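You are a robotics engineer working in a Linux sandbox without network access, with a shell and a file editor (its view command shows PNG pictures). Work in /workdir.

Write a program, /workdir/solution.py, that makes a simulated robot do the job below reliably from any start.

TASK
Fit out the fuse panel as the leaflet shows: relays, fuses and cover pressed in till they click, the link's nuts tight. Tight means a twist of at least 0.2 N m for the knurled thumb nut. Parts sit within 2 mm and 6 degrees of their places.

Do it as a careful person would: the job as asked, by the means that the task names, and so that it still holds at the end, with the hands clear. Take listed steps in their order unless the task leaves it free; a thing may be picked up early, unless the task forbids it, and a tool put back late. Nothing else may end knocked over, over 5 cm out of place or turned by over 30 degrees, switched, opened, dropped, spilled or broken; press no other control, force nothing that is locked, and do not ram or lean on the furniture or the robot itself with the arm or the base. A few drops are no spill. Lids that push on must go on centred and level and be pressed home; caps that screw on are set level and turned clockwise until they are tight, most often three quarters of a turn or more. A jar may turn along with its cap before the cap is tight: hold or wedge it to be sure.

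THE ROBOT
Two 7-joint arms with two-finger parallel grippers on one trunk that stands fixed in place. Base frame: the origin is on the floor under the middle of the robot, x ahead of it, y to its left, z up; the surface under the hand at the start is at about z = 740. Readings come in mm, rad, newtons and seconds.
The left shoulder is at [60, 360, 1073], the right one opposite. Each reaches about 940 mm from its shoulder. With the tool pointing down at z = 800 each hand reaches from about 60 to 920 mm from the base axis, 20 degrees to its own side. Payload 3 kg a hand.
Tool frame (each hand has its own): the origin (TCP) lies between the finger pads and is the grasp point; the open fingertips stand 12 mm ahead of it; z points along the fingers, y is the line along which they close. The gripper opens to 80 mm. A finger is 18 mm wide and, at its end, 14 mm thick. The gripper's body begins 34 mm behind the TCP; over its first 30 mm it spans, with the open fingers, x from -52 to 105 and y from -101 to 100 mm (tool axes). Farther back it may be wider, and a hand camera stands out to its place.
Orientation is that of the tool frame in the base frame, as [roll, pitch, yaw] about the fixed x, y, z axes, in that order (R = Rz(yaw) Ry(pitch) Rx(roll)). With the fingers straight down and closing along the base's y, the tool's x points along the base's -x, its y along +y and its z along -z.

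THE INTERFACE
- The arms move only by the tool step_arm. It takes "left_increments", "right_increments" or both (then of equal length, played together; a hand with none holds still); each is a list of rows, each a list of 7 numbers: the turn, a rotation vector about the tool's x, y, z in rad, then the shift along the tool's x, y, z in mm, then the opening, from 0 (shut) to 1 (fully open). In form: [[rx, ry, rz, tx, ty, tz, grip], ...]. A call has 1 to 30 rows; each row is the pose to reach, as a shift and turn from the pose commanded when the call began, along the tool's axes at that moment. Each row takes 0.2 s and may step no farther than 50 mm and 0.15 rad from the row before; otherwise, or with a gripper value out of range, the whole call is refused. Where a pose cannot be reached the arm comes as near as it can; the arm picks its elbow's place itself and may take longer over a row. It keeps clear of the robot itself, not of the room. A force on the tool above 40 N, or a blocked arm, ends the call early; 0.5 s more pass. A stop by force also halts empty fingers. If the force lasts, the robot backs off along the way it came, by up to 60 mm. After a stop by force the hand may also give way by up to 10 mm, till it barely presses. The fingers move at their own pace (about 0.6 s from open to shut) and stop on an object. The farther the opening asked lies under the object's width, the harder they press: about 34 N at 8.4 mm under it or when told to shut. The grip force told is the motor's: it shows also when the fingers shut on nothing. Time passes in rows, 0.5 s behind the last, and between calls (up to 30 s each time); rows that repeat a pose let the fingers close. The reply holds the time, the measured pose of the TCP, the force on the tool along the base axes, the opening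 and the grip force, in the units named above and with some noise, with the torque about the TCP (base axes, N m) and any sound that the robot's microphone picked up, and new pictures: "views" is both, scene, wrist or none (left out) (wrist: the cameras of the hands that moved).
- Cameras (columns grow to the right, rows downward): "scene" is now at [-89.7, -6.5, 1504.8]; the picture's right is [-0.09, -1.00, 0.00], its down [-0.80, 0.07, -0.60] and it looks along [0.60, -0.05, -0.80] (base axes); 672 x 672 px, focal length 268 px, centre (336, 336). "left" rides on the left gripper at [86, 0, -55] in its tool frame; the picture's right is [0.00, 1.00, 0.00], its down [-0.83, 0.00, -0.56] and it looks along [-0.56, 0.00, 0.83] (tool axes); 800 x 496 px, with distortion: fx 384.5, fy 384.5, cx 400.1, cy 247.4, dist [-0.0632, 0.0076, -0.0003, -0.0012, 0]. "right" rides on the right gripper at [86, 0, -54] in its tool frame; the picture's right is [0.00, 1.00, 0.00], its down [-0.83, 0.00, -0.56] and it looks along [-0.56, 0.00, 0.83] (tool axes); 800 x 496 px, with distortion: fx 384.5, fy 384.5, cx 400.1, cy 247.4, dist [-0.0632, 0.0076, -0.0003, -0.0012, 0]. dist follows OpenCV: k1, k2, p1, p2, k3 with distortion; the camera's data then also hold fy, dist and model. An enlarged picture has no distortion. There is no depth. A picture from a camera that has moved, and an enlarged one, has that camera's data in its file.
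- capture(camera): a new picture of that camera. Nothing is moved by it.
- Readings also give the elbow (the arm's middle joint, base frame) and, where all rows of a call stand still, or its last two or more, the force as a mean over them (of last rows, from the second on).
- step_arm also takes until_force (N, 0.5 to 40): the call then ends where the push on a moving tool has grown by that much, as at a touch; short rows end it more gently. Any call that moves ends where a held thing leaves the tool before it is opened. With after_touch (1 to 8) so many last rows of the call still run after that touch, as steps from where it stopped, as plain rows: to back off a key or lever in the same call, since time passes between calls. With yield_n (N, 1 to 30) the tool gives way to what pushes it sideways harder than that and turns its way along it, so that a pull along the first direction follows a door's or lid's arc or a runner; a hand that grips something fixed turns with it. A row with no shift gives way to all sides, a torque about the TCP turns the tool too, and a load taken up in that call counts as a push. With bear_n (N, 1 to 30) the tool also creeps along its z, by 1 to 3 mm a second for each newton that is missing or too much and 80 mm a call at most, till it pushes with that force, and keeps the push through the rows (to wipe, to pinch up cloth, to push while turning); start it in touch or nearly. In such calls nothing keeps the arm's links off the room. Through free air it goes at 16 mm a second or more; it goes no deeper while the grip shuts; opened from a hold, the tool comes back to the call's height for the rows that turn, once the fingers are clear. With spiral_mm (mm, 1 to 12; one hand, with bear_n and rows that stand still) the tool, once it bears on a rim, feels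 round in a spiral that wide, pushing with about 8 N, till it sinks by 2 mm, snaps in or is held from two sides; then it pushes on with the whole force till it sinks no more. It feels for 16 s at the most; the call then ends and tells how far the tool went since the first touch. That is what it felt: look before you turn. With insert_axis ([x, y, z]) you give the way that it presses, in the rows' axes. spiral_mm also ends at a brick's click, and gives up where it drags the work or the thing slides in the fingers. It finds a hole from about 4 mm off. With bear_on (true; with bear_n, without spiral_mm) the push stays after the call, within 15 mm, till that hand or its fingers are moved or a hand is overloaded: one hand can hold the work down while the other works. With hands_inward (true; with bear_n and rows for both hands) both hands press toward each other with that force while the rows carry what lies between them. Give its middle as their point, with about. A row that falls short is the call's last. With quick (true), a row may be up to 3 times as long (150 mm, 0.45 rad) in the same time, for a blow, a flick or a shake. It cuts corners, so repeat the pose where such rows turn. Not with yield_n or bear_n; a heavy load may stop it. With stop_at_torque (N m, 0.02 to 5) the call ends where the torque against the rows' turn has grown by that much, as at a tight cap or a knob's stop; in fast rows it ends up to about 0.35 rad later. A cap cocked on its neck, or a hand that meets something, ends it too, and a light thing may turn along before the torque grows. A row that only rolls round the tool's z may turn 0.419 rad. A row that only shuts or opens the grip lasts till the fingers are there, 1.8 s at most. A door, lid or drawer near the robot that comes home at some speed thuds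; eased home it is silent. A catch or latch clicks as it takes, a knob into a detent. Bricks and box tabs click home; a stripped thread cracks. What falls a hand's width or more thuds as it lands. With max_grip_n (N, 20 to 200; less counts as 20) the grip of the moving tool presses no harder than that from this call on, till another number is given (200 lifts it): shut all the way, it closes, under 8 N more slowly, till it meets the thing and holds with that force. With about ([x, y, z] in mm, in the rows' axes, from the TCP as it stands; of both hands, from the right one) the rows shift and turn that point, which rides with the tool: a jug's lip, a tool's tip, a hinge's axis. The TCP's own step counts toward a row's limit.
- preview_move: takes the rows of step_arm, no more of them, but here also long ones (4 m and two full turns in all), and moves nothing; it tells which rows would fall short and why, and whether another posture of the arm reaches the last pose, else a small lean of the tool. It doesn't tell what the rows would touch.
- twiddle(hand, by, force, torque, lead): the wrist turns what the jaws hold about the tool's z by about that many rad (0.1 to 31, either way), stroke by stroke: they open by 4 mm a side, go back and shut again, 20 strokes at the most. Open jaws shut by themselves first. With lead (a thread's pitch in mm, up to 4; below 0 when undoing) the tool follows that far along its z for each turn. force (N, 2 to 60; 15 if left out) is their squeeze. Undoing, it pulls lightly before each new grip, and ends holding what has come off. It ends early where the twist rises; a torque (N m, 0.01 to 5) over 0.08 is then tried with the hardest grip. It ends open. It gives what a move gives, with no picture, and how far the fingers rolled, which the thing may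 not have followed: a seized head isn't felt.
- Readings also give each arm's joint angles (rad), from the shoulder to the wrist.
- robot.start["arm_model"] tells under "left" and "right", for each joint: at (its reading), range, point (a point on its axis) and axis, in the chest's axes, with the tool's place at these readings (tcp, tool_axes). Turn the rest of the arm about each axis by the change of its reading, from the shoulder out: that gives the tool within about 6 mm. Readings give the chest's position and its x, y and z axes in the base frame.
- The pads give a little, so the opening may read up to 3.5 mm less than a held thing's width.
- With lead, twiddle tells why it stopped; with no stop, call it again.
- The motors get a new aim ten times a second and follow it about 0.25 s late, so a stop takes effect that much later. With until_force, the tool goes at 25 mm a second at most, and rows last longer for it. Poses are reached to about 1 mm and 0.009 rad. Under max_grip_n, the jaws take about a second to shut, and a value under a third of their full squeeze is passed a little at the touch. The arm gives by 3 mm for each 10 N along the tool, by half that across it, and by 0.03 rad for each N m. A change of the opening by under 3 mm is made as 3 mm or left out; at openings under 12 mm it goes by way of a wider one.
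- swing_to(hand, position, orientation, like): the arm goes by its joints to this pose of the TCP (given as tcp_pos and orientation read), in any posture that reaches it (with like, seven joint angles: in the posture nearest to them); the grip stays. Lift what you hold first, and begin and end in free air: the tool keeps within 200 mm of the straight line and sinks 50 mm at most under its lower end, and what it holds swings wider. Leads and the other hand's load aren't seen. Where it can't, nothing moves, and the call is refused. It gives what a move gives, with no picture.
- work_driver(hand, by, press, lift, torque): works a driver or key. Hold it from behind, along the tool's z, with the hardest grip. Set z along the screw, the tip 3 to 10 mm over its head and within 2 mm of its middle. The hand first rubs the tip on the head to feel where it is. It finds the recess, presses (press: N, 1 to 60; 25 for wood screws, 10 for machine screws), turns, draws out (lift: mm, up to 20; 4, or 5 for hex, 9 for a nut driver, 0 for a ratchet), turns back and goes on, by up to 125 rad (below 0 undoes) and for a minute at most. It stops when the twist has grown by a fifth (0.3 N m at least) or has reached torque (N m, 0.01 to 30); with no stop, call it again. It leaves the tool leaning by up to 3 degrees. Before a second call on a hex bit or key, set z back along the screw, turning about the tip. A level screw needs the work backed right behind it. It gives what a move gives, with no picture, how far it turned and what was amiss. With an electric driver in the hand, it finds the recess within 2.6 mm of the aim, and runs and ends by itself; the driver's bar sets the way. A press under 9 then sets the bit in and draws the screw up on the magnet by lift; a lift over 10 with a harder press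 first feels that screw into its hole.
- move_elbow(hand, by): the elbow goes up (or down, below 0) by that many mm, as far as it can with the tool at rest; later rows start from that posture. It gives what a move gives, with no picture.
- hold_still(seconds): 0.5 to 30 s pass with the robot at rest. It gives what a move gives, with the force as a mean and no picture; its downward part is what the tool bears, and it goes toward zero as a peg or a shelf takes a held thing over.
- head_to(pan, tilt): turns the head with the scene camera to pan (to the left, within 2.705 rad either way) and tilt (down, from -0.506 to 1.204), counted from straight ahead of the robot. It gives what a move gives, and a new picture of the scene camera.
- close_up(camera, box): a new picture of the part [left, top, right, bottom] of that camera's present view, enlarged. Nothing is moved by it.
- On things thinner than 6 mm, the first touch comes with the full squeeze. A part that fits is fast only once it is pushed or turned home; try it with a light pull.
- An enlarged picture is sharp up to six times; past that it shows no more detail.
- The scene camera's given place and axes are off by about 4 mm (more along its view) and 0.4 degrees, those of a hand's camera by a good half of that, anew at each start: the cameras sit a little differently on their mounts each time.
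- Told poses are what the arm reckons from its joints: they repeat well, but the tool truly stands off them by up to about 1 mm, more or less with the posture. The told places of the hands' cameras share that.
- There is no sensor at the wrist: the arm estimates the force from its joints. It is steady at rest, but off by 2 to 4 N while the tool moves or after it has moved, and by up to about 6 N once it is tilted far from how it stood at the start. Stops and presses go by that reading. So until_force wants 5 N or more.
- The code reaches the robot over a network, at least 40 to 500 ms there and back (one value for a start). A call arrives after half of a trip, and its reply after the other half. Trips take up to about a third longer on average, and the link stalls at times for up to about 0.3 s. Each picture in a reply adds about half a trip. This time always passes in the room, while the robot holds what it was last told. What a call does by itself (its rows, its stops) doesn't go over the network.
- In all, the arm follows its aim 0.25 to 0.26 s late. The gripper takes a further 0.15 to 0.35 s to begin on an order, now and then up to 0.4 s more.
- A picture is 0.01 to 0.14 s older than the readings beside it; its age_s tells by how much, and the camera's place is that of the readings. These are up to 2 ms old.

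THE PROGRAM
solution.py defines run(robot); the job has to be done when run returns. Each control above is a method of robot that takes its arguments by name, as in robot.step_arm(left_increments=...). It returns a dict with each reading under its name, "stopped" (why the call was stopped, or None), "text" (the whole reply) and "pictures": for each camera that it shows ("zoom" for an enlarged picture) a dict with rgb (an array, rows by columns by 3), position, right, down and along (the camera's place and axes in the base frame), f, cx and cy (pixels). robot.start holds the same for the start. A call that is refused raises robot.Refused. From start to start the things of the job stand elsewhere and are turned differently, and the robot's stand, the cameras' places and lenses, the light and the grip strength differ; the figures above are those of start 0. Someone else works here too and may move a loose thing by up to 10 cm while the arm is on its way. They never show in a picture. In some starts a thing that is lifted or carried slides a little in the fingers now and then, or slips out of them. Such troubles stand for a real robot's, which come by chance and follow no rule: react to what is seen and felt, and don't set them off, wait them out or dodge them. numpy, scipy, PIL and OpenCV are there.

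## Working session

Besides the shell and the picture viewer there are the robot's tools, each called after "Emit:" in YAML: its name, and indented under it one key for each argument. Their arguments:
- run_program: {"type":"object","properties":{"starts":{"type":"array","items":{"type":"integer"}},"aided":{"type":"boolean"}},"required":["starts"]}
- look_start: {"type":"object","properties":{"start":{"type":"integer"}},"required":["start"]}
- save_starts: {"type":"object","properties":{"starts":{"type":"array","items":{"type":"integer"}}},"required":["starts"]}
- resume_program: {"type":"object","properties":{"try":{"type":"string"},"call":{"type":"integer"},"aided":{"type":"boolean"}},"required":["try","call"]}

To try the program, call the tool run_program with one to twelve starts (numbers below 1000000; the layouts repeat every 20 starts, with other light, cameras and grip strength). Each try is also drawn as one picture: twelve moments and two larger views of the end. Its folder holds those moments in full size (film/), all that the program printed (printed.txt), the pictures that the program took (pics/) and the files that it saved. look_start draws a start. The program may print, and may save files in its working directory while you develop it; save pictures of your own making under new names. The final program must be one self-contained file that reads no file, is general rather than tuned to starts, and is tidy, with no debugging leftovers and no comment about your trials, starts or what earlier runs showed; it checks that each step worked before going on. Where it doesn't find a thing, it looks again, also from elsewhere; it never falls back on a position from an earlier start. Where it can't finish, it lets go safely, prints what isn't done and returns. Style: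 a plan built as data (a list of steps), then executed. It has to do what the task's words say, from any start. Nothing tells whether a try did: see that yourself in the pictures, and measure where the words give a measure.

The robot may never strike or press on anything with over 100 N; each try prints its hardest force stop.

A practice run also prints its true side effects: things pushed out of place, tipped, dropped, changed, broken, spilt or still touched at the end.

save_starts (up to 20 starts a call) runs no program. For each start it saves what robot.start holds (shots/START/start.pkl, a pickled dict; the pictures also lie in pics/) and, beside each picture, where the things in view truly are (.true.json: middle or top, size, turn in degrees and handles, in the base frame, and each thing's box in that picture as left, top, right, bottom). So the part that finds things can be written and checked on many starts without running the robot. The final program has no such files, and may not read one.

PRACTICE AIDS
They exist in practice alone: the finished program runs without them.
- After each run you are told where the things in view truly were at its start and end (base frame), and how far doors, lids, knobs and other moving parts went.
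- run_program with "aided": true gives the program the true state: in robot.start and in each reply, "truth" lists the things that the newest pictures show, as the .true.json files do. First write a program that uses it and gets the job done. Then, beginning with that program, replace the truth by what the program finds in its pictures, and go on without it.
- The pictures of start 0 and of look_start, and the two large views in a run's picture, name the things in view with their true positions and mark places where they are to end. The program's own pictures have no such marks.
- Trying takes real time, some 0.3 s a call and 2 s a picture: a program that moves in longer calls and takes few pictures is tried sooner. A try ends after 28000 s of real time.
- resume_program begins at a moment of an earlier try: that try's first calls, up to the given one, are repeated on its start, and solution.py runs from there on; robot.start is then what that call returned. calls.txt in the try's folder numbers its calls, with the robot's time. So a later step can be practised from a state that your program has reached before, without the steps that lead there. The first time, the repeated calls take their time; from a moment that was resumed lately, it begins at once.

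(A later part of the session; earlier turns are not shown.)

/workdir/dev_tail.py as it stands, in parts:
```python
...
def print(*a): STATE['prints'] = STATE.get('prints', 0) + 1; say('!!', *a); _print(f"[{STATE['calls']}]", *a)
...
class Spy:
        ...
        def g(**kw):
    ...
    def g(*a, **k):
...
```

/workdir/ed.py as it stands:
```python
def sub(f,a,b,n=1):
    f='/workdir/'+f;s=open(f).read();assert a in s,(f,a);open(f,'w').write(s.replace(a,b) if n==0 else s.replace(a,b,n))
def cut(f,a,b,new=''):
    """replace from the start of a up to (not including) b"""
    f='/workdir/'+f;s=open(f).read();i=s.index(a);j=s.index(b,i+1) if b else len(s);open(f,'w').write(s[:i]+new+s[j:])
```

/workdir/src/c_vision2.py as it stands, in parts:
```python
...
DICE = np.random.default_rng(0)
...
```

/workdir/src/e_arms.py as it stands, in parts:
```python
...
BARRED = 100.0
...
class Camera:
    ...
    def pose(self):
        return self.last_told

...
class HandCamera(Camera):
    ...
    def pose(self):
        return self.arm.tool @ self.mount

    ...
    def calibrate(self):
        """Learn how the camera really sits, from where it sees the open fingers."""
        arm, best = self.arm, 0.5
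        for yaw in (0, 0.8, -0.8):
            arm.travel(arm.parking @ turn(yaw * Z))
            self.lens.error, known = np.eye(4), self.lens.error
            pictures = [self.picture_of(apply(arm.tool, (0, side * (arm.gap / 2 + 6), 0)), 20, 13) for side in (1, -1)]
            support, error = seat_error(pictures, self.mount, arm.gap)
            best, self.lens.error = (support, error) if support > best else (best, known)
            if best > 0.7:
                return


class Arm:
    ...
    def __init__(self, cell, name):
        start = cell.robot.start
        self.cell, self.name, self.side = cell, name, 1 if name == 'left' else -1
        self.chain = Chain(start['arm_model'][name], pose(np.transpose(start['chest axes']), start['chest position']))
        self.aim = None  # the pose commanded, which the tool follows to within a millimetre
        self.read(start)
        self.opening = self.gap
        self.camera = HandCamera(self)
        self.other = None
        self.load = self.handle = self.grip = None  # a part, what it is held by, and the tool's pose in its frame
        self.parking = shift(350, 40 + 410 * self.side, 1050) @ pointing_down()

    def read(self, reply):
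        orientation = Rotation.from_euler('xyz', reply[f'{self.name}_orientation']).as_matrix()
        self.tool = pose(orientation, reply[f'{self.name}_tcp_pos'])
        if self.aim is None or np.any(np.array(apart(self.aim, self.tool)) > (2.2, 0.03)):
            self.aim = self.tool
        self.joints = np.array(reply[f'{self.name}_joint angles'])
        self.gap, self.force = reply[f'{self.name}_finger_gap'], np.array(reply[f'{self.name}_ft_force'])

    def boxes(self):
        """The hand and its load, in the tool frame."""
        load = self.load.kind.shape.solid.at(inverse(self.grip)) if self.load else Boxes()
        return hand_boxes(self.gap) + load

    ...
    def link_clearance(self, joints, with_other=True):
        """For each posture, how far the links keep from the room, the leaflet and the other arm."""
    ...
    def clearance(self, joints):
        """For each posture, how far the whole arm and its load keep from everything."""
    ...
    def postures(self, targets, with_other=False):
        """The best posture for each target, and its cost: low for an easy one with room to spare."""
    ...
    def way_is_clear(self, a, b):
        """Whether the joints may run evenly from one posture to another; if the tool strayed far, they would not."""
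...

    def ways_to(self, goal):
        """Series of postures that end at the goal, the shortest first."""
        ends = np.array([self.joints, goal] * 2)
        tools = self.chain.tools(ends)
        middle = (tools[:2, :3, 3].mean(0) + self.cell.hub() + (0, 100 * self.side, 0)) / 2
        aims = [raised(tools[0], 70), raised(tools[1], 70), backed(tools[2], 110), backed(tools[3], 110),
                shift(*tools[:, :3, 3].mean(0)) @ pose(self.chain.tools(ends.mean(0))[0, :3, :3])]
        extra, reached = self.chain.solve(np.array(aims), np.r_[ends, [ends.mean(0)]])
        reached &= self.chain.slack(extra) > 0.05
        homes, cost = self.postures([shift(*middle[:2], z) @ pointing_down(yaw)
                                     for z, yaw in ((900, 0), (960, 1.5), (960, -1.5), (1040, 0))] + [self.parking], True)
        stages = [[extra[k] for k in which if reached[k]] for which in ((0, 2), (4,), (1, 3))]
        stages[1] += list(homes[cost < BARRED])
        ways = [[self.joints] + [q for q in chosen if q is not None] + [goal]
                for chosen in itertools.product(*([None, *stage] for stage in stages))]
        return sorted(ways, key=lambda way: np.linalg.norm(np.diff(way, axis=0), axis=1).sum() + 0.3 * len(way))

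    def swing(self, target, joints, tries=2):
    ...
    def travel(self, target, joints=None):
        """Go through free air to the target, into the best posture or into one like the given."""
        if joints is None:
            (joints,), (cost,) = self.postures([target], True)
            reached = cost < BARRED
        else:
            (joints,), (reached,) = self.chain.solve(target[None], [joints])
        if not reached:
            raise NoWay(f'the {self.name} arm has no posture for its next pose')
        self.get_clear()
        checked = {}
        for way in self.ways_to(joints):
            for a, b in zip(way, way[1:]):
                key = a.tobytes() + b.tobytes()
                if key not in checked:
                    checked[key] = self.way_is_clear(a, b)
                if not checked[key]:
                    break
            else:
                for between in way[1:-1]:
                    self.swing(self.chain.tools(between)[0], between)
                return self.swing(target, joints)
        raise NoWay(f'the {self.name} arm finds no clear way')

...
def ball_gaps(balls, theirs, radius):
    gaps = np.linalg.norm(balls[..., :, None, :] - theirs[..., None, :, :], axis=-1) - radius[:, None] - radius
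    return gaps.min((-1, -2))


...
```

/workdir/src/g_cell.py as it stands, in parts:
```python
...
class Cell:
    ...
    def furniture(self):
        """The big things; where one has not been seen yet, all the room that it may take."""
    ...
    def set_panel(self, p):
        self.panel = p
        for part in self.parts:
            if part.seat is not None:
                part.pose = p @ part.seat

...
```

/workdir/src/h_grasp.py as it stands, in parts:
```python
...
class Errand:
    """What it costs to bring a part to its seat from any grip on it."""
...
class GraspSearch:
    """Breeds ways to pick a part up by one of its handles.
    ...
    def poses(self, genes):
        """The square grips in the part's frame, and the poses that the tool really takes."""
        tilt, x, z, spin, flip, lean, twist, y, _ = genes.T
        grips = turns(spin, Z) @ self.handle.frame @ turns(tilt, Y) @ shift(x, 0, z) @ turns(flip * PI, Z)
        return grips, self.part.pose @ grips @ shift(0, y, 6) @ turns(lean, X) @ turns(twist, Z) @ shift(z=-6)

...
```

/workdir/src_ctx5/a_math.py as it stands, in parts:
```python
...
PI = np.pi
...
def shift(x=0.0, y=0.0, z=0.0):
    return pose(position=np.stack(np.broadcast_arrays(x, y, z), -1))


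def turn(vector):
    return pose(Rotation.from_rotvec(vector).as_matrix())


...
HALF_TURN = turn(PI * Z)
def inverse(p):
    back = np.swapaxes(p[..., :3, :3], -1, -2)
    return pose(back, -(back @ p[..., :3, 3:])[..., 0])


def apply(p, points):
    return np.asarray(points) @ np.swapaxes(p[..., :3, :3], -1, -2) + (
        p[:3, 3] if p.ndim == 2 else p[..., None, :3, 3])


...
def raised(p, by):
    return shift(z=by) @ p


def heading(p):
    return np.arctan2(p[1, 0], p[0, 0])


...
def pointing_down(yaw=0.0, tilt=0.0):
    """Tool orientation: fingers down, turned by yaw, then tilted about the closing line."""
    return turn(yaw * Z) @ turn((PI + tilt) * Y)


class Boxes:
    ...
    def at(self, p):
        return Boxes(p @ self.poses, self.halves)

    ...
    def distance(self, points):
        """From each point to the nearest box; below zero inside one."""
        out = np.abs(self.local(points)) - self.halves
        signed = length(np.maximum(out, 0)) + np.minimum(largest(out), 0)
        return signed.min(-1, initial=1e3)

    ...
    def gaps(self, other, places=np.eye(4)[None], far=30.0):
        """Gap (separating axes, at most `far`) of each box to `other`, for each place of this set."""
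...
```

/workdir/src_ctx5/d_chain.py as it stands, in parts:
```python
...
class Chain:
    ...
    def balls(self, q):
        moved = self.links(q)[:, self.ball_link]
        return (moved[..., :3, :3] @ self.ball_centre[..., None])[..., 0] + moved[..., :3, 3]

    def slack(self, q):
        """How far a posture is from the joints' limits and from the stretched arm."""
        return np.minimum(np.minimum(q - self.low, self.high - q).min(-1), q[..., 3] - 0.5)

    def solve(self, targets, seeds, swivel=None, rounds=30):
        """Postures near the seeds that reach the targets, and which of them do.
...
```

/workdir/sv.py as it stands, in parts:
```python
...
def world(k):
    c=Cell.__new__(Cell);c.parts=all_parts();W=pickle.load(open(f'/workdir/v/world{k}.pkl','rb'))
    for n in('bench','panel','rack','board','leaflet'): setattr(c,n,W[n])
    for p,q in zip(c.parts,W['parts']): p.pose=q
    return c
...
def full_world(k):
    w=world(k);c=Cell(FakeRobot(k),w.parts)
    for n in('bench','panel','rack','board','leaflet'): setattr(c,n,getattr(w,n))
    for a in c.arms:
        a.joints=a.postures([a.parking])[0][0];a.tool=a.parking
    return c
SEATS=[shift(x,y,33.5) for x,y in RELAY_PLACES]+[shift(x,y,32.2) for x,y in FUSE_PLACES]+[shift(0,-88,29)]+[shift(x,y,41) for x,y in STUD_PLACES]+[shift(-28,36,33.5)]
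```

```bash
cd /workdir && ls runs/022_start2/film | tr '\n' ' '; cat > t16.py <<'E'
exec(open('sv.py').read())
np.set_printoptions(precision=1,suppress=True,linewidth=200)
c=full_world(2)
for p,s in zip(c.parts[:9],SEATS): p.seat=s
c.set_panel(c.panel)
part=c.parts[9];a=c.left
e=Errand(c,part.kind,SEATS[9]);g=GraspSearch(e,a,part,part.kind.handles[0])
tool=g.poses(np.array([[0.02, 0.43, -8.21, 0.0, 1.0, 0.01, -0.0, 0.0, 6.49]]))[1][0]
print(tool)
for tl in (tool,tool@HALF_TURN):
  q,cost=a.postures([tl]);print(q,cost)
  a.tool=a.aim=shift(482,-284.9,806.3)@pose(tl[:3,:3]);a.joints=a.chain.solve(a.tool[None],q)[0][0];a.gap=0.0
  pose0,part.pose=part.pose,None
  print('clear',a.clearance(a.joints[None]),a.link_clearance(a.joints[None]),a.link_clearance(a.joints[None],False))
  (goal,),cost=a.postures([a.parking],True)
  for way in a.ways_to(goal)[:400]:
    if all(a.way_is_clear(x,y) for x,y in zip(way,way[1:])): print('ok',len(way));break
  else: print('none')
  for x in (raised(a.tool,45),raised(a.tool,70),raised(a.tool,110),shift(y=45)@a.tool,shift(x=45)@a.tool):
    qq=a.chain.solve(x[None],[a.joints])[0][0];print(a.clearance(np.linspace(a.joints,qq,6)))
  part.pose=pose0
E
export OMP_NUM_THREADS=1 OPENBLAS_NUM_THREADS=1; python3 t16.py
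```

```text
00_0s.png 01_25s.png 02_72s.png 03_127s.png 04_159s.png 05_202s.png 06_260s.png 07_327s.png 08_405s.png 09_500s.png 10_624s.png 11_740s.png [[  -0.9    0.4   -0.   481.6]
 [   0.4    0.9   -0.  -284.6]
 [  -0.    -0.    -1.   759.2]
 [   0.     0.     0.     1. ]]
[[ 1.   1.1 -0.   1.1  0.   0.9  0.5]] [0.]
clear [13.8] [13.8] [166.1]
ok 3
[ 13.8   6.6  -2.  -10.4 -18.5 -26.1]
[ 13.8   1.8 -11.5 -24.1 -34.7 -39.6]
[ 13.8  -6.  -26.3 -40.7 -40.7 -39.5]
[13.8 17.5 20.4 24.1 25.  25. ]
[13.8 13.9 15.5 18.5 22.1 25. ]
[[ 1.   1.1 -0.   1.1  0.   0.9 -2.6]] [0.]
clear [13.9] [13.9] [166.2]
ok 3
[ 13.9   6.6  -2.  -10.4 -18.5 -26.1]
[ 13.9   1.8 -11.5 -24.1 -34.7 -39.6]
[ 13.9  -6.  -26.3 -40.7 -40.7 -39.5]
[13.9 17.5 20.4 24.1 25.  25. ]
[13.9 13.9 15.6 18.6 22.2 25. ]
```

```bash
cd /workdir && grep -n -B1 -A8 "^ROOM\|^BENCH\|^WORK_AREA" src/b_shapes.py | head -50; cat > t17.py <<'E'
exec(open('sv.py').read())
np.set_printoptions(precision=1,suppress=True,linewidth=200)
for k in range(20):
    c=world(k);print(k,c.bench[:3,3],round(np.degrees(heading(c.bench)),1),end=' | ')
E
python3 t17.py
```

```text
176-BOARD = board_shape(90)
177:BENCH_HEIGHT = 740.0
178-
179-# The workplace round the panel, in the panel's frame: bench, side wall, back wall and the things left of the rack.
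180:BENCH = Boxes.spanning([(-240, 560), (-445, 1400), (-60, 0)])
181:ROOM = Boxes.spanning([(-1500, 700), (-645, -445), (-700, 1500)], [(560, 760), (-645, 1500), (-700, 1500)],
182-                      [(20, 500), (440, 1400), (0, 110)])
183:WORK_AREA = ((-235, 300), (-440, 470))
184-
185-
0 [629.9 -89.8 739.2] 0.0 | 1 [680.1 -89.3 738.7] -0.0 | 2 [579.4 -90.1 739. ] -0.0 | 3 [630.5 -90.2 738.1] 0.1 | 4 [ 530.2 -140.6  738.9] -0.1 | 5 [730.2 -88.2 739. ] 0.2 | 6 [ 629.6 -240.4  738.9] -0.0 | 7 [729.3 -89.3 738.6] -0.0 | 8 [580.3 -89.6 738.9] -0.1 | 9 [730.  -89.2 739. ] 0.0 | 10 [ 728.6 -189.1  738.8] 0.0 | 11 [629.8 -89.5 738.2] 0.1 | 12 [729.1 -89.5 739.2] 0.0 | 13 [580.1 -90.8 738.5] -0.1 | 14 [680.  -89.4 739. ] 0.1 | 15 [780.3 -90.1 738.9] -0.2 | 16 [579.8 -90.4 739. ] -0.0 | 17 [579.1 -89.4 738.7] 0.0 | 18 [629.8 -90.6 738.9] 0.0 | 19 [ 729.5 -189.6  739. ] 0.2 | 
```

View /workdir/runs/022_start2/film/11_740s.png

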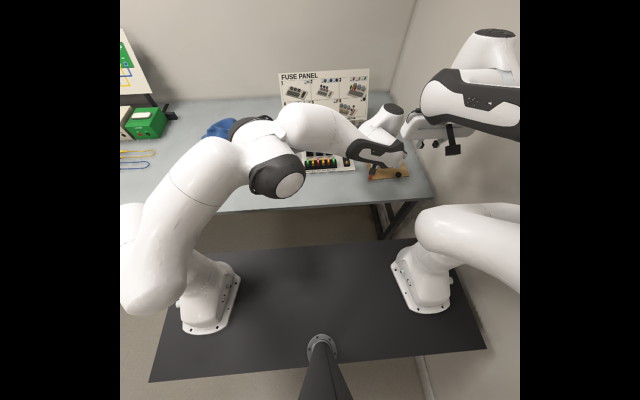

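```bash
cd /workdir && cat > t18.py <<'E'
exec(open('sv.py').read())
np.set_printoptions(precision=2,suppress=True,linewidth=200)
rng=np.random.default_rng(0)
res={}
for k in (2,4,0):
  c=full_world(k)
  for a in c.arms:
    o=a.other;n=300
    side=o.side
    pts=apply(c.bench,np.c_[rng.uniform(-200,100,n),side*rng.uniform(120,380,n),rng.uniform(20,150,n)])
    tools=np.array([shift(*p)@pointing_down(rng.uniform(0,2*PI),rng.uniform(-.6,.6)) for p in pts])
    q,cost=a.postures(tools);q=q[cost<BARRED]
    for x,y,z,yaw,tilt in [(350,40+410*side,1050,0,0)]+[(x,side*y,z,yaw,0) for x in(180,260) for y in ((400,) if side<0 else (480,600)) for z in (950,1150,1300) for yaw in (0,1.57)]:
        t=shift(x,y,z)@pointing_down(yaw,tilt);j,cs=o.postures([t]);o.tool=t;o.joints=j[0];o.gap=40.
        theirs=apply(inverse(a.chain.tools(q)),o.chain.balls(o.joints)[0])
        ob=o.boxes().at(o.tool);balls=a.chain.balls(q)
        cl=np.min([(ob.distance(balls)-a.chain.ball_radius).min(1),ball_gaps(balls,o.chain.balls(o.joints)[0],a.chain.ball_radius),(a.boxes().distance(theirs)-o.chain.ball_radius).min(1),a.boxes().gaps(ob,a.chain.tools(q),far=60).min(1)],axis=0)
        own=o.boxes().gaps(c.furniture(),t[None],far=200).min()
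        res.setdefault((o.name,x,y,z,yaw),[]).append(f"{len(q)} <15:{(cl<15).mean():.2f} <50:{(cl<50).mean():.2f} c{cs[0]:.1f} own{own:.0f}")
    o.joints=o.postures([o.parking])[0][0];o.tool=o.parking
for k,v in res.items(): print(k,*v,sep=' | ')
E
export OMP_NUM_THREADS=1 OPENBLAS_NUM_THREADS=1; python3 t18.py
```

```text
('right', 350, -370, 1050, 0) | 85 <15:0.49 <50:0.75 c0.6 own61 | 74 <15:0.73 <50:0.91 c0.6 own111 | 63 <15:0.37 <50:0.71 c0.6 own61
('right', 180, -400, 950, 0) | 85 <15:0.07 <50:0.20 c101.0 own31 | 74 <15:0.26 <50:0.39 c101.0 own81 | 63 <15:0.00 <50:0.05 c101.0 own31
('right', 180, -400, 950, 1.57) | 85 <15:0.05 <50:0.25 c101.0 own23 | 74 <15:0.15 <50:0.47 c101.0 own73 | 63 <15:0.00 <50:0.06 c101.0 own23
('right', 180, -400, 1150, 0) | 85 <15:0.00 <50:0.00 c100.5 own31 | 74 <15:0.00 <50:0.00 c100.5 own81 | 63 <15:0.00 <50:0.00 c100.5 own31
('right', 180, -400, 1150, 1.57) | 85 <15:0.00 <50:0.01 c100.5 own23 | 74 <15:0.00 <50:0.01 c100.5 own73 | 63 <15:0.00 <50:0.00 c100.5 own23
('right', 180, -400, 1300, 0) | 85 <15:0.00 <50:0.00 c100.0 own31 | 74 <15:0.00 <50:0.00 c100.0 own81 | 63 <15:0.00 <50:0.00 c100.0 own31
('right', 180, -400, 1300, 1.57) | 85 <15:0.00 <50:0.00 c100.0 own23 | 74 <15:0.00 <50:0.00 c100.0 own73 | 63 <15:0.00 <50:0.00 c100.0 own23
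('right', 260, -400, 950, 0) | 85 <15:0.34 <50:0.53 c101.0 own31 | 74 <15:0.57 <50:0.80 c101.0 own81 | 63 <15:0.13 <50:0.30 c101.0 own31
('right', 260, -400, 950, 1.57) | 85 <15:0.24 <50:0.45 c101.0 own23 | 74 <15:0.43 <50:0.73 c101.0 own74 | 63 <15:0.08 <50:0.21 c101.0 own23
('right', 260, -400, 1150, 0) | 85 <15:0.01 <50:0.05 c0.2 own31 | 74 <15:0.01 <50:0.08 c0.2 own81 | 63 <15:0.00 <50:0.00 c0.2 own31
('right', 260, -400, 1150, 1.57) | 85 <15:0.01 <50:0.05 c0.2 own23 | 74 <15:0.00 <50:0.08 c0.2 own74 | 63 <15:0.00 <50:0.00 c0.2 own23
('right', 260, -400, 1300, 0) | 85 <15:0.00 <50:0.00 c0.0 own31 | 74 <15:0.00 <50:0.00 c0.0 own81 | 63 <15:0.00 <50:0.00 c0.0 own31
('right', 260, -400, 1300, 1.57) | 85 <15:0.00 <50:0.00 c0.0 own23 | 74 <15:0.00 <50:0.00 c0.0 own74 | 63 <15:0.00 <50:0.00 c0.0 own23
('left', 350, 450, 1050, 0) | 258 <15:0.01 <50:0.03 c0.4 own200 | 290 <15:0.01 <50:0.03 c0.4 own200 | 215 <15:0.00 <50:0.03 c0.4 own200
('left', 180, 480, 950, 0) | 258 <15:0.00 <50:0.00 c101.2 own193 | 290 <15:0.00 <50:0.00 c101.2 own193 | 215 <15:0.00 <50:0.00 c101.2 own193
('left', 180, 480, 950, 1.57) | 258 <15:0.00 <50:0.00 c101.2 own193 | 290 <15:0.00 <50:0.00 c101.2 own193 | 215 <15:0.00 <50:0.00 c101.2 own193
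('left', 180, 480, 1150, 0) | 258 <15:0.00 <50:0.00 c0.4 own200 | 290 <15:0.00 <50:0.00 c0.4 own200 | 215 <15:0.00 <50:0.00 c0.4 own200
('left', 180, 480, 1150, 1.57) | 258 <15:0.00 <50:0.00 c0.4 own200 | 290 <15:0.00 <50:0.00 c0.4 own200 | 215 <15:0.00 <50:0.00 c0.4 own200
('left', 180, 480, 1300, 0) | 258 <15:0.00 <50:0.00 c0.1 own200 | 290 <15:0.00 <50:0.00 c0.1 own200 | 215 <15:0.00 <50:0.00 c0.1 own200
('left', 180, 480, 1300, 1.57) | 258 <15:0.00 <50:0.00 c0.1 own200 | 290 <15:0.00 <50:0.00 c0.1 own200 | 215 <15:0.00 <50:0.00 c0.1 own200
('left', 180, 600, 950, 0) | 258 <15:0.00 <50:0.00 c101.0 own193 | 290 <15:0.00 <50:0.00 c101.0 own193 | 215 <15:0.00 <50:0.00 c101.0 own193
('left', 180, 600, 950, 1.57) | 258 <15:0.00 <50:0.00 c101.0 own200 | 290 <15:0.00 <50:0.00 c101.0 own200 | 215 <15:0.00 <50:0.00 c101.0 own200
('left', 180, 600, 1150, 0) | 258 <15:0.00 <50:0.00 c0.1 own200 | 290 <15:0.00 <50:0.00 c0.1 own200 | 215 <15:0.00 <50:0.00 c0.1 own200
('left', 180, 600, 1150, 1.57) | 258 <15:0.00 <50:0.00 c0.1 own200 | 290 <15:0.00 <50:0.00 c0.1 own200 | 215 <15:0.00 <50:0.00 c0.1 own200
('left', 180, 600, 1300, 0) | 258 <15:0.00 <50:0.00 c0.1 own200 | 290 <15:0.00 <50:0.00 c0.1 own200 | 215 <15:0.00 <50:0.00 c0.1 own200
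('left', 180, 600, 1300, 1.57) | 258 <15:0.00 <50:0.00 c0.1 own200 | 290 <15:0.00 <50:0.00 c0.1 own200 | 215 <15:0.00 <50:0.00 c0.1 own200
('left', 260, 480, 950, 0) | 258 <15:0.00 <50:0.00 c101.0 own193 | 290 <15:0.00 <50:0.00 c101.0 own193 | 215 <15:0.00 <50:0.00 c101.0 own193
('left', 260, 480, 950, 1.57) | 258 <15:0.00 <50:0.00 c101.0 own193 | 290 <15:0.00 <50:0.00 c101.0 own193 | 215 <15:0.00 <50:0.00 c101.0 own193
('left', 260, 480, 1150, 0) | 258 <15:0.00 <50:0.00 c0.1 own200 | 290 <15:0.00 <50:0.00 c0.1 own200 | 215 <15:0.00 <50:0.00 c0.1 own200
('left', 260, 480, 1150, 1.57) | 258 <15:0.00 <50:0.00 c0.1 own200 | 290 <15:0.00 <50:0.00 c0.1 own200 | 215 <15:0.00 <50:0.00 c0.1 own200
('left', 260, 480, 1300, 0) | 258 <15:0.00 <50:0.00 c0.0 own200 | 290 <15:0.00 <50:0.00 c0.0 own200 | 215 <15:0.00 <50:0.00 c0.0 own200
('left', 260, 480, 1300, 1.57) | 258 <15:0.00 <50:0.00 c0.0 own200 | 290 <15:0.00 <50:0.00 c0.0 own200 | 215 <15:0.00 <50:0.00 c0.0 own200
('left', 260, 600, 950, 0) | 258 <15:0.02 <50:0.11 c1.0 own200 | 290 <15:0.03 <50:0.13 c1.0 own199 | 215 <15:0.00 <50:0.00 c1.0 own200
('left', 260, 600, 950, 1.57) | 258 <15:0.02 <50:0.11 c1.0 own199 | 290 <15:0.03 <50:0.13 c1.0 own199 | 215 <15:0.00 <50:0.00 c1.0 own200
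('left', 260, 600, 1150, 0) | 258 <15:0.00 <50:0.00 c0.0 own200 | 290 <15:0.00 <50:0.00 c0.0 own200 | 215 <15:0.00 <50:0.00 c0.0 own200
('left', 260, 600, 1150, 1.57) | 258 <15:0.00 <50:0.00 c0.0 own200 | 290 <15:0.00 <50:0.00 c0.0 own200 | 215 <15:0.00 <50:0.00 c0.0 own200
('left', 260, 600, 1300, 0) | 258 <15:0.00 <50:0.00 c0.0 own200 | 290 <15:0.00 <50:0.00 c0.0 own200 | 215 <15:0.00 <50:0.00 c0.0 own200
('left', 260, 600, 1300, 1.57) | 258 <15:0.00 <50:0.00 c0.0 own200 | 290 <15:0.00 <50:0.00 c0.0 own200 | 215 <15:0.00 <50:0.00 c0.0 own200
```

```bash
cd /workdir && grep -h POSTURE runs/022_start*/log.txt | sed 's/  */ /g' | python3 -c "
import sys,re,numpy as np
for l in sys.stdin:
    m=re.search(r'swing_to (\w+) \{\} (\[.*?\]).*POSTURE (\[.*?\]) like (\[.*?\])',l)
    a,b=np.array(eval(m[3])),np.array(eval(m[4]));print(l.split()[0],m[1],m[2],'like',b.tolist(),'d',np.round(a-b,2).tolist())
"; grep -h REFUSED runs/022_start*/log.txt | cut -c1-260
```

```text
41 left [545. 135.9 948.3] like [0.43, 0.13, -0.0, 2.25, 0.0, 0.76, 0.96] d [0.09, -0.0, -0.08, 0.0, 0.01, 0.0, -0.01]
13 right [ 542.6 -354.1 948.4] like [0.01, -0.01, -0.0, 2.43, 0.0, 0.72, -0.51] d [0.1, 0.0, -0.09, 0.0, -0.0, -0.0, 0.0]
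30 left [538.3 154.8 949.1] like [0.4, 0.09, 0.0, 2.3, 0.0, 0.75, 0.4] d [-0.09, -0.0, 0.1, 0.0, -0.01, 0.0, 0.01]
23 right [ 573.4 -245.9 920.2] like [0.27, 0.15, 0.0, 2.33, -0.5, 0.64, 1.71] d [0.08, -0.01, -0.08, 0.01, 0.02, -0.01, -0.01]
49 left [800. -54.2 796.2] like [0.76, 1.21, -0.36, 1.15, -0.06, 0.23, -2.36] d [-0.04, -0.01, 0.04, 0.0, -0.1, -0.0, 0.06]
13 right [ 542.7 -353.9 949.4] like [0.01, -0.01, -0.0, 2.43, 0.0, 0.72, -0.51] d [0.09, -0.0, -0.09, 0.0, 0.0, -0.0, -0.01]
30 left [543.5 171.2 947.6] like [0.37, 0.09, 0.0, 2.31, 0.0, 0.75, -0.15] d [-0.09, -0.0, 0.1, 0.0, -0.01, -0.01, 0.01]
379 right [431.9 -85.4 853.8] like [0.63, 0.16, -0.0, 2.53, 0.0, 0.45, -0.41] d [-0.08, 0.01, 0.09, -0.0, -0.04, 0.0, 0.02]
187 left [503.5 142.9 900.3] like [0.46, 0.12, 0.0, 2.42, 0.0, 0.6, 0.46] d [0.09, 0.0, -0.09, 0.0, 0.02, -0.0, -0.02]
204 right [ 397.2 -130.5 852.1] like [0.57, 0.07, -0.0, 2.66, 0.67, 0.49, -2.14] d [-0.16, -0.0, 0.15, 0.0, -0.02, 0.0, 0.02]
501 right [ 560.4 -229. 883. ] like [0.24, 0.21, 0.02, 2.37, -0.04, 0.52, -2.65] d [0.09, -0.01, -0.08, 0.0, 0.03, 0.0, -0.02]
13 right [ 544.8 -351.8 949. ] like [0.02, -0.0, 0.0, 2.42, 0.0, 0.72, -0.51] d [0.08, -0.0, -0.09, 0.01, 0.0, -0.0, 0.0]
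29 right [ 443.7 -213.8 899.3] like [0.36, -0.09, 0.0, 2.69, 0.0, 0.54, 0.36] d [0.12, 0.01, -0.11, -0.0, -0.02, -0.0, 0.01]
31 left [558. 187. 947.2] like [0.33, 0.11, -0.0, 2.28, 0.0, 0.75, -0.71] d [-0.1, 0.0, 0.1, -0.0, -0.01, 0.01, 0.01]
36 left [486.5 104.3 918.1] like [0.57, 0.06, -0.0, 2.47, -0.54, 0.53, 1.55] d [-0.08, 0.01, 0.08, -0.0, -0.02, 0.01, 0.02]
143 right [482. -50.7 917.6] like [0.57, 0.14, -0.04, 2.39, 1.18, 0.66, -3.01] d [-0.08, -0.0, 0.09, 0.0, -0.01, -0.01, 0.0]
220 left [428.1 92.2 881.2] like [0.6, 0.06, -0.01, 2.63, 2.32, 0.5, 0.27] d [-0.14, -0.0, 0.14, -0.0, -0.0, -0.0, -0.01]
361 right [456.3 -70. 928.9] like [0.55, 0.01, -0.03, 2.58, 1.93, 0.66, -3.06] d [-0.09, 0.0, 0.09, 0.0, -0.01, 0.0, -0.0]
49 left [799.4 114.6 868.8] like [0.32, 0.82, -0.0, 1.72, 0.0, -0.17, -3.13] d [-0.01, 0.0, -0.03, -0.01, -0.23, -0.0, 0.22]
50 left [799.1 115.2 799.4] like [0.32, 0.99, 0.0, 1.64, 0.0, -0.25, -3.13] d [0.02, -0.0, -0.07, -0.01, -0.24, -0.0, 0.26]
 109   217      REFUSED swing_to it found no way there; nothing moved
  57   139      REFUSED swing_to it found no way there; nothing moved
 157   318      REFUSED swing_to it found no way there; nothing moved
 554  1157      REFUSED swing_to it found no way there; nothing moved
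  68   165      REFUSED swing_to it found no way there; nothing moved
  70   170      REFUSED swing_to it found no way there; nothing moved
```

```bash
cd /workdir && cp -r src src_ctx6 && python3 - <<'E'
from ed import *
f='src/e_arms.py'
sub(f,"arm.travel(arm.parking @ turn(yaw * Z))","arm.travel(shift(350, 40 + 410 * arm.side, 1050) @ pointing_down() @ turn(yaw * Z))")
sub(f,"self.parking = shift(350, 40 + 410 * self.side, 1050) @ pointing_down()","self.parking = shift(280, 50 + 430 * self.side, 1160) @ pointing_down()")
sub(f,'''    def ways_to(self, goal):
        """Series of postures that end at the goal, the shortest first."""''','''    def roomy_near(self, joints, scatter):
        """A few postures with much room round them, out of many drawn round a given one."""
        drawn = joints + scatter * DICE.normal(size=(60, 7))
        drawn = drawn[self.chain.slack(drawn) > 0.1]
        return list(drawn[np.argsort(-self.clearance(drawn))[:5]]) if len(drawn) else []

    def ways_to(self, goal, scatter):
        """Series of postures that end at the goal, the shortest first; with scatter, they make random detours."""''')
sub(f,'''        stages[1] += list(homes[cost < BARRED])
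''','''        stages[1] += list(homes[cost < BARRED])
        if scatter:
            stages[0] += self.roomy_near(self.joints, scatter)
            stages[2] += self.roomy_near(goal, scatter)
''')
sub(f,"for way in self.ways_to(joints):","for way in (way for scatter in (0, 0.08, 0.2) for way in self.ways_to(joints, scatter)):")
E
cat >> t16.py <<'E'
print('--- old parking, fallback')
o=c.right;o.tool=shift(350,-370,1050)@pointing_down();o.joints=o.postures([o.tool])[0][0];part.pose=None
for dy in (0,-8,-14):
  a.tool=a.aim=shift(482,-284.9+dy,806.3)@pose(tool[:3,:3]);a.joints=a.chain.solve(a.tool[None],a.postures([tool])[0])[0][0]
  (goal,),cost=a.postures([a.parking],True)
  for sc in (0,.08,.2):
    t=time.process_time();ch={}
    def ok(x,y):
        k=x.tobytes()+y.tobytes()
        if k not in ch: ch[k]=a.way_is_clear(x,y)
        return ch[k]
    r=next((len(w) for w in a.ways_to(goal,sc) if all(ok(x,y) for x,y in zip(w,w[1:]))),None)
    print(dy,a.clearance(a.joints[None]),sc,r,len(ch),f'{time.process_time()-t:.1f}s')
E
sed -i 's/a.ways_to(goal)\[/a.ways_to(goal,0)[/' t16.py
export OMP_NUM_THREADS=1 OPENBLAS_NUM_THREADS=1; python3 t16.py | tail -22; sed -i 's/^    for x,y,z,yaw,tilt in .*/    for x,y,z,yaw,tilt in [(280,50+430*side,1160,0,0)]:/' t18.py; sed -i 's/for k in (2,4,0)/for k in (2,4,0,6,15)/' t18.py; python3 t18.py
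```

```text
[25. 25. 25. 25. 25. 25.]
[25. 25. 25. 25. 25. 25.]
[25. 25. 25. 25. 25. 25.]
[25. 25. 25. 25. 25. 25.]
[[ 1.   1.1 -0.   1.1  0.   0.9 -2.6]] [0.]
clear [25.] [116.9] [166.2]
ok 3
[25. 25. 25. 25. 25. 25.]
[25. 25. 25. 25. 25. 25.]
[25. 25. 25. 25. 25. 25.]
[25. 25. 25. 25. 25. 25.]
[25. 25. 25. 25. 25. 25.]
--- old parking, fallback
0 [13.8] 0 None 10 0.0s
0 [13.8] 0.08 4 53 0.1s
0 [13.8] 0.2 4 29 0.1s
-8 [7.2] 0 3 10 0.0s
-8 [7.2] 0.08 3 44 0.1s
-8 [7.2] 0.2 4 21 0.1s
-14 [2.4] 0 3 10 0.0s
-14 [2.4] 0.08 3 47 0.1s
-14 [2.4] 0.2 3 26 0.1s
('right', 280, -380, 1160, 0) | 85 <15:0.01 <50:0.05 c0.1 own51 | 74 <15:0.01 <50:0.15 c0.1 own101 | 63 <15:0.00 <50:0.00 c0.1 own51 | 2 <15:0.00 <50:0.00 c0.1 own200 | 6 <15:0.00 <50:0.00 c0.1 own50
('left', 280, 480, 1160, 0) | 258 <15:0.00 <50:0.00 c0.0 own200 | 290 <15:0.00 <50:0.00 c0.0 own200 | 215 <15:0.00 <50:0.00 c0.0 own200 | 284 <15:0.00 <50:0.00 c0.0 own200 | 89 <15:0.00 <50:0.00 c0.0 own200
```

```bash
cd /workdir && cat src/a_math.py src/b_shapes.py
```

```text
"""Fit out the fuse panel: relays, fuses, battery link, thumb nuts and cover.

Lengths are in mm and angles in rad. Poses are 4x4 matrices, in the robot's base
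frame unless a name says otherwise. A part's own frame is the one it has once fitted:
x away from the robot, y to the left, z up.
"""
import itertools
from collections import namedtuple
from contextlib import suppress
from functools import lru_cache

import cv2
import numpy as np
from scipy.spatial.transform import Rotation

# ---------------------------------------------------------------- poses and boxes

X, Y, Z = np.eye(3)
PI = np.pi


def dot(a, b):
    return np.einsum('...i,...i->...', a, b)


def length(v):
    return np.sqrt(dot(v, v))


def unit(v):
    return v / (length(v)[..., None] + 1e-12)


def largest(v):
    return np.maximum(np.maximum(v[..., 0], v[..., 1]), v[..., 2])


def pose(rotation=np.eye(3), position=(0, 0, 0)):
    rotation, position = np.asarray(rotation, float), np.asarray(position, float)
    out = np.zeros(np.broadcast_shapes(rotation.shape[:-2], position.shape[:-1]) + (4, 4))
    out[..., :3, :3], out[..., :3, 3], out[..., 3, 3] = rotation, position, 1
    return out


def shift(x=0.0, y=0.0, z=0.0):
    return pose(position=np.stack(np.broadcast_arrays(x, y, z), -1))


def turn(vector):
    return pose(Rotation.from_rotvec(vector).as_matrix())


def turns(angles, axis):
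    return turn(np.multiply.outer(angles, axis))


HALF_TURN = turn(PI * Z)


def inverse(p):
    back = np.swapaxes(p[..., :3, :3], -1, -2)
    return pose(back, -(back @ p[..., :3, 3:])[..., 0])


def apply(p, points):
    return np.asarray(points) @ np.swapaxes(p[..., :3, :3], -1, -2) + (
        p[:3, 3] if p.ndim == 2 else p[..., None, :3, 3])


def rotation_vector(p):
    return Rotation.from_matrix(p[..., :3, :3]).as_rotvec()


def nudge(six):
    """The pose of a shift (first three numbers) and a rotation vector (last three)."""
    return pose(Rotation.from_rotvec(six[3:]).as_matrix(), six[:3])


def as_six(p):
    return np.r_[p[:3, 3], rotation_vector(p)]


def apart(a, b):
    """Distance and angle between two poses."""
    six = as_six(inverse(a) @ b)
    return length(six[:3]), length(six[3:])


def blend(a, b, share):
    return a @ nudge(share * as_six(inverse(a) @ b))


def raised(p, by):
    return shift(z=by) @ p


def heading(p):
    return np.arctan2(p[1, 0], p[0, 0])


def levelled(p):
    return shift(*p[:3, 3]) @ turn(heading(p) * Z)


def pointing_down(yaw=0.0, tilt=0.0):
    """Tool orientation: fingers down, turned by yaw, then tilted about the closing line."""
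    return turn(yaw * Z) @ turn((PI + tilt) * Y)


class Boxes:
    """A set of oriented boxes."""

    def __init__(self, poses=(), halves=()):
        self.poses = np.reshape(poses, (-1, 4, 4))
        self.halves = np.reshape(halves, (-1, 3)).astype(float)

    @staticmethod
    def spanning(*spans):
        """Upright boxes, each given by its (low, high) in x, y and z."""
        spans = np.array(spans, float)
        return Boxes(pose(position=spans.mean(2)), np.ptp(spans, axis=2) / 2)

    def __add__(self, other):
        return Boxes(np.r_[self.poses, other.poses], np.r_[self.halves, other.halves])

    def __getitem__(self, which):
        return Boxes(self.poses[which], self.halves[which])

    def __len__(self):
        return len(self.halves)

    def at(self, p):
        return Boxes(p @ self.poses, self.halves)

    def grown(self, by):
        return Boxes(self.poses, self.halves + by)

    def near(self, point, reach):
        return self[length(np.maximum(np.abs(self.local(point)) - self.halves, 0)) < reach]

    def corners(self):
        signs = np.array(list(itertools.product((-1, 1), repeat=3)))
        return apply(self.poses, signs * self.halves[:, None]).reshape(-1, 3)

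    def local(self, points):
        """Points (..., 3) in every box's frame: (..., boxes, 3)."""
        back = inverse(self.poses)
        flat = np.reshape(points, (-1, 3)) @ back[:, :3, :3].reshape(-1, 3).T + back[:, :3, 3].ravel()
        return flat.reshape(np.shape(points)[:-1] + (len(self), 3))

    def distance(self, points):
        """From each point to the nearest box; below zero inside one."""
        out = np.abs(self.local(points)) - self.halves
        signed = length(np.maximum(out, 0)) + np.minimum(largest(out), 0)
        return signed.min(-1, initial=1e3)

    def hide(self, points, eye):
        """Which points lie behind a box as seen from the eye."""
        return self.each_hides(points, eye).any(-1)

    def each_hides(self, points, eye, slack=0.4):
        start = self.local(points)
        way = unit(self.local(eye) - start) + 1e-9
        halves = np.maximum(self.halves - slack, 0.05)
        a, b = (-halves - start) / way, (halves - start) / way
        enter, leave = largest(np.minimum(a, b)), -largest(-np.maximum(a, b))
        reach = length(eye - points)[..., None]
        return (leave > enter) & (leave > 2 * slack) & (enter < reach)

    def gaps(self, other, places=np.eye(4)[None], far=30.0):
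        """Gap (separating axes, at most `far`) of each box to `other`, for each place of this set."""
        mine = (places[:, None] @ self.poses).reshape(-1, 4, 4)
        halves = np.tile(self.halves, (len(places), 1))
        out = np.full(len(mine), float(far))
        rough = length(np.maximum(np.abs(other.local(mine[:, :3, 3])) - other.halves, 0))
        i, j = np.nonzero(rough < length(halves)[:, None] + far)
        rel = inverse(mine[i]) @ other.poses[j]
        r, t, a, b = rel[:, :3, :3], rel[:, :3, 3], halves[i], other.halves[j]
        size = np.abs(r)
        gap = np.maximum(largest(np.abs(t) - a - np.einsum('nij,nj->ni', size, b)),
                         largest(np.abs(np.einsum('nij,ni->nj', r, t)) - b - np.einsum('nij,ni->nj', size, a)))
        for k, m in itertools.product(range(3), repeat=2):
            k1, k2, m1, m2 = (k + 1) % 3, (k + 2) % 3, (m + 1) % 3, (m + 2) % 3
            sine = np.hypot(r[:, k1, m], r[:, k2, m])
            across = (np.abs(t[:, k2] * r[:, k1, m] - t[:, k1] * r[:, k2, m])
                      - a[:, k1] * size[:, k2, m] - a[:, k2] * size[:, k1, m]
                      - b[:, m1] * size[:, k, m2] - b[:, m2] * size[:, k, m1])
            gap = np.where(sine > 0.02, np.maximum(gap, across / np.maximum(sine, 0.02)), gap)
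        np.minimum.at(out, i, gap)
        return out.reshape(len(places), len(self))


# ---------------------------------------------------------------- what the things look like

class Shape:
    """A thing's solid boxes, and points along the edges by which it is recognised."""

    def __init__(self, spacing=2.0):
        self.spacing = spacing
        self.rows = []
        self.solid = Boxes()
        self.opaque = Boxes()

    def edge(self, points, tangents, first, second, radius=0.0, crease=1.0, tinted=True):
        """Edge points between two faces with these normals; a crease weighs less than an outline."""
        for row in zip(*np.broadcast_arrays(points, tangents, first, second)):
            self.rows.append(np.r_[np.ravel(row), radius, crease, tinted])

    def line(self, a, b, first, second, margin=0.0, **look):
        a, b = np.array(a, float), np.array(b, float)
        span = length(b - a) - 2 * margin
        count = int(round(span / self.spacing))
        steps = margin + (np.arange(count) + 0.5) * span / max(count, 1)
        self.edge(a + steps[:, None] * unit(b - a), unit(b - a), first, second, **look)

    def box(self, centre, half, radius=0.0, margin=0.5, along=(0, 1, 2), without=None, opaque=True, **look):
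        """A box with rounded edges; the edges round the face that looks toward `without` are left out."""
        centre, half, axes = np.array(centre, float), np.array(half, float), np.eye(3)
        for k, a, b in itertools.product(along, (-1, 1), (-1, 1)):
            first, second = a * axes[(k + 1) % 3], b * axes[(k + 2) % 3]
            if without is None or (first + second) @ without < 0.5:
                middle = centre + (first + second) * (half - radius)
                self.line(middle - axes[k] * half, middle + axes[k] * half, first, second,
                          margin + radius, radius=radius, **look)
        self.solid += Boxes(shift(*centre), half)
        if opaque:
            self.opaque += Boxes(shift(*centre), half - 0.3 * radius)
        return self

    def rectangle(self, centre, half_x, half_y, **look):
        """An outline on a level face."""
        corners = np.array(centre) + np.array([(-1, -1, 0), (1, -1, 0), (1, 1, 0), (-1, 1, 0)]) * (half_x, half_y, 0)
        for a, b in zip(corners, np.roll(corners, 1, axis=0)):
            self.line(a, b, Z, Z, 1.0, **look)

    def ring(self, centre, size, face=Z, flat=False, **look):
        angles = np.linspace(0, 2 * PI, max(12, int(2 * PI * size / self.spacing)), endpoint=False)
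        out = np.c_[np.cos(angles), np.sin(angles), 0 * angles]
        self.edge(np.array(centre) + size * out, np.cross(Z, out), face, face if flat else out, **look)

    def cylinder(self, size, low, high, **look):
        step = PI / 12
        for angle in np.arange(24) * step:
            out, first, second = ([np.cos(a), np.sin(a), 0] for a in (angle, angle - step / 2, angle + step / 2))
            foot = size * np.array(out)
            self.line(foot + low * Z, foot + high * Z, first, second, 1.0, crease=0.0, **look)
        bars = np.array([shift(z=(low + high) / 2) @ turn(k * PI / 6 * Z) for k in range(6)])
        self.solid += Boxes(bars, [(size, size * 0.27, (high - low) / 2)] * 6)
        self.opaque += Boxes(bars, [(size * 0.96, size * 0.26, (high - low) / 2)] * 6)

    def done(self):
        rows = np.array(self.rows)
        self.points, self.tangents, self.first, self.second = (rows[:, k:k + 3] for k in (0, 3, 6, 9))
        self.radius, self.crease, self.tinted = rows[:, 12], rows[:, 13], rows[:, 14] > 0
        self.size = np.linalg.norm(self.solid.corners(), axis=1).max(initial=0)
        return self


def plug_shape(half, radius, pin_half, pin_places):
    """A fuse or relay: origin in the middle of the body, blades pointing down."""
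    shape = Shape().box((0, 0, 0), half, radius, crease=0.5)
    long = 2 * pin_half[2]
    for x, y in pin_places:
        top = np.array([x, y, -half[2]])
        for side in (-1, 1):
            rim = top + side * pin_half[0] * X
            for face in (Y, -Y):
                shape.line(rim + pin_half[1] * face, rim + pin_half[1] * face - (long - 1.5) * Z,
                           side * X, face, 0.5, crease=0.0, tinted=False)
        for face in (Y, -Y):
            tip = top - long * Z
            shape.line(tip - (pin_half[0] - 1.5) * X, tip + (pin_half[0] - 1.5) * X, -Z, face,
                       crease=0.0, tinted=False)
        pin = Boxes(shift(*(top - long / 2 * Z)), pin_half)
        shape.solid += pin
        shape.opaque += pin
    return shape.done()


def link_shape():
    shape = Shape(2.5).box((0, 0, -6.5), (39.8, 9, 1.5), margin=4.0, along=(0, 1), crease=0.5, tinted=False)
    shape.spacing = 1.5
    shape.box((0, 0, 0), (6.9, 9.45, 5), 1.2, crease=0.3)
    for x in (-30, 30):
        shape.ring((x, 0, -5), 3.35, flat=True, tinted=False)
    return shape.done()


def nut_shape():
    """Origin in the middle of the knob; the brass shank points down."""
    shape = Shape()
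    shape.cylinder(12.8, -5, 5)
    shape.ring((0, 0, 4.4), 12.1, radius=0.6, crease=0.5)
    shape.ring((0, 0, -4.4), 12.1, -Z, radius=0.6, crease=0.5)
    shape.cylinder(7, -17, -5, tinted=False)
    shape.ring((0, 0, -17), 7, -Z, crease=0.5, tinted=False)
    shape.ring((0, 0, -17), 3, -Z, flat=True, tinted=False)
    return shape.done()


def cover_shape():
    """Only its ends tell where it is lengthwise, so they count for more."""
    shape = Shape(2.5).box((0, 0, 0), (22.2, 75, 14.6), margin=2.0, along=(0, 2), opaque=False, crease=0.6)
    shape.spacing, shape.solid = 8.0, Boxes()
    return shape.box((0, 0, 0), (22.2, 75, 14.6), margin=2.0, along=(1,), opaque=False, crease=0.6).done()


RELAY_PLACES = [(48, y) for y in (84, 36, -12)]
FUSE_PLACES = [(-28, y) for y in (96, 72, 48, 24, 0, -24)]
STUD_PLACES = [(30, -88), (-30, -88)]


def panel_shape():
    """Origin on the bench under the middle of the plate."""
    shape = Shape(4.0).box((0, 0, 4), (67.8, 124.8, 4), 0.8, 3.0, along=(0, 1), without=-Z, crease=0.0)
    for x, y in RELAY_PLACES:
        shape.box((x, y, 16.5), (15.3, 17.3, 8.5), margin=1.0, crease=0.5)
    shape.box((-28, 36, 13.3), (23, 76, 5.3), margin=1.0, crease=0.3)
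    shape.box((-28, 36, 22.9), (19.15, 71.8, 4.3), margin=1.0, without=-Z, crease=0.3)
    for x, y in FUSE_PLACES:
        shape.rectangle((x, y, 27.2), 16.1, 5.95, crease=0.3)
    shape.box((0, -88, 13.9), (45.9, 14.8, 5.9), margin=5.0, along=(0, 1), crease=0.0)
    for x, y in STUD_PLACES:
        shape.ring((x, y, 20.8), 7.95, flat=True, crease=0.5)
        shape.solid += Boxes(shift(x, y, 26), (3, 3, 6))
    return shape.done()


FUSE_HOLDERS = [(x, y) for x in (-60, 10) for y in (-50, 0, 50)]
RELAY_HOLDERS = [(78, y) for y in (-60, 0, 60)]


def board_shape(half_y, holders=()):
    shape = Shape(6.0).box((0, 0, 3), (110, half_y, 3), margin=3.0, along=(0, 1), opaque=False, crease=0.0)
    shape.spacing = 5.0
    for (x, y), half in holders:
        shape.box((x, y, 12.8), half + (6.8,), crease=0.5, tinted=False)
    return shape.done()


def leaflet_shape():
    """Origin under the middle of the sheet's lower edge; the sheet leans back on its stand."""
    shape = Shape(8.0)
    lean = turn(0.47 * Y)
    up, face = lean[:3, 2], -lean[:3, 0]
    shape.line(-210 * Y + 2 * Z, 210 * Y + 2 * Z, face, -up, crease=0.5)
    for side in (Y, -Y):
        shape.line(210 * side, 210 * side + 290 * up, face, side)
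    shape.solid = shape.opaque = Boxes(lean @ shift(4, 0, 149), (5, 210, 149)) + Boxes(shift(100, 0, 4), (97, 210, 4))
    return shape.done()


def finger_marks(opening):
    """The sharp edges of the two pads as the hand's camera sees them, in the tool frame."""
    shape = Shape(1.0)
    edges = np.array([[(8.6, 9.78, -4), (8.6, 9.78, 9.5)], [(7, 8.58, -4.46), (-7, 8.58, -4.46)],
                      [(-8.52, 1, -4.46), (-8.83, 7, -4.46)], [(8, 3, 11.41), (8, 13, 11.56)],
                      [(8.6, 14.65, -3), (8.6, 14.56, 9.5)]]) + Y * opening / 2
    for a, b in np.r_[edges, edges * (1, -1, 1)]:
        shape.line(a, b, X, X)
    return shape.done()


FUSE = plug_shape((14.55, 4.45, 10.8), 0.6, (4.05, 0.4, 6.35), [(-8.15, 0), (8.15, 0)])
RELAY = plug_shape((12, 14, 13.5), 0.8, (3.1, 0.55, 5.5), list(itertools.product((-6, 6), (-7.5, 7.5))))
LINK, NUT, COVER, PANEL, LEAFLET = link_shape(), nut_shape(), cover_shape(), panel_shape(), leaflet_shape()
RACK = board_shape(85, [(p, (17, 7)) for p in FUSE_HOLDERS] + [(p, (14, 16)) for p in RELAY_HOLDERS])
BOARD = board_shape(90)
BENCH_HEIGHT = 740.0

# The workplace round the panel, in the panel's frame: bench, side wall, back wall and the things left of the rack.
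BENCH = Boxes.spanning([(-240, 560), (-445, 1400), (-60, 0)])
ROOM = Boxes.spanning([(-1500, 700), (-645, -445), (-700, 1500)], [(560, 760), (-645, 1500), (-700, 1500)],
                      [(20, 500), (440, 1400), (0, 110)])
WORK_AREA = ((-235, 300), (-440, 470))
```

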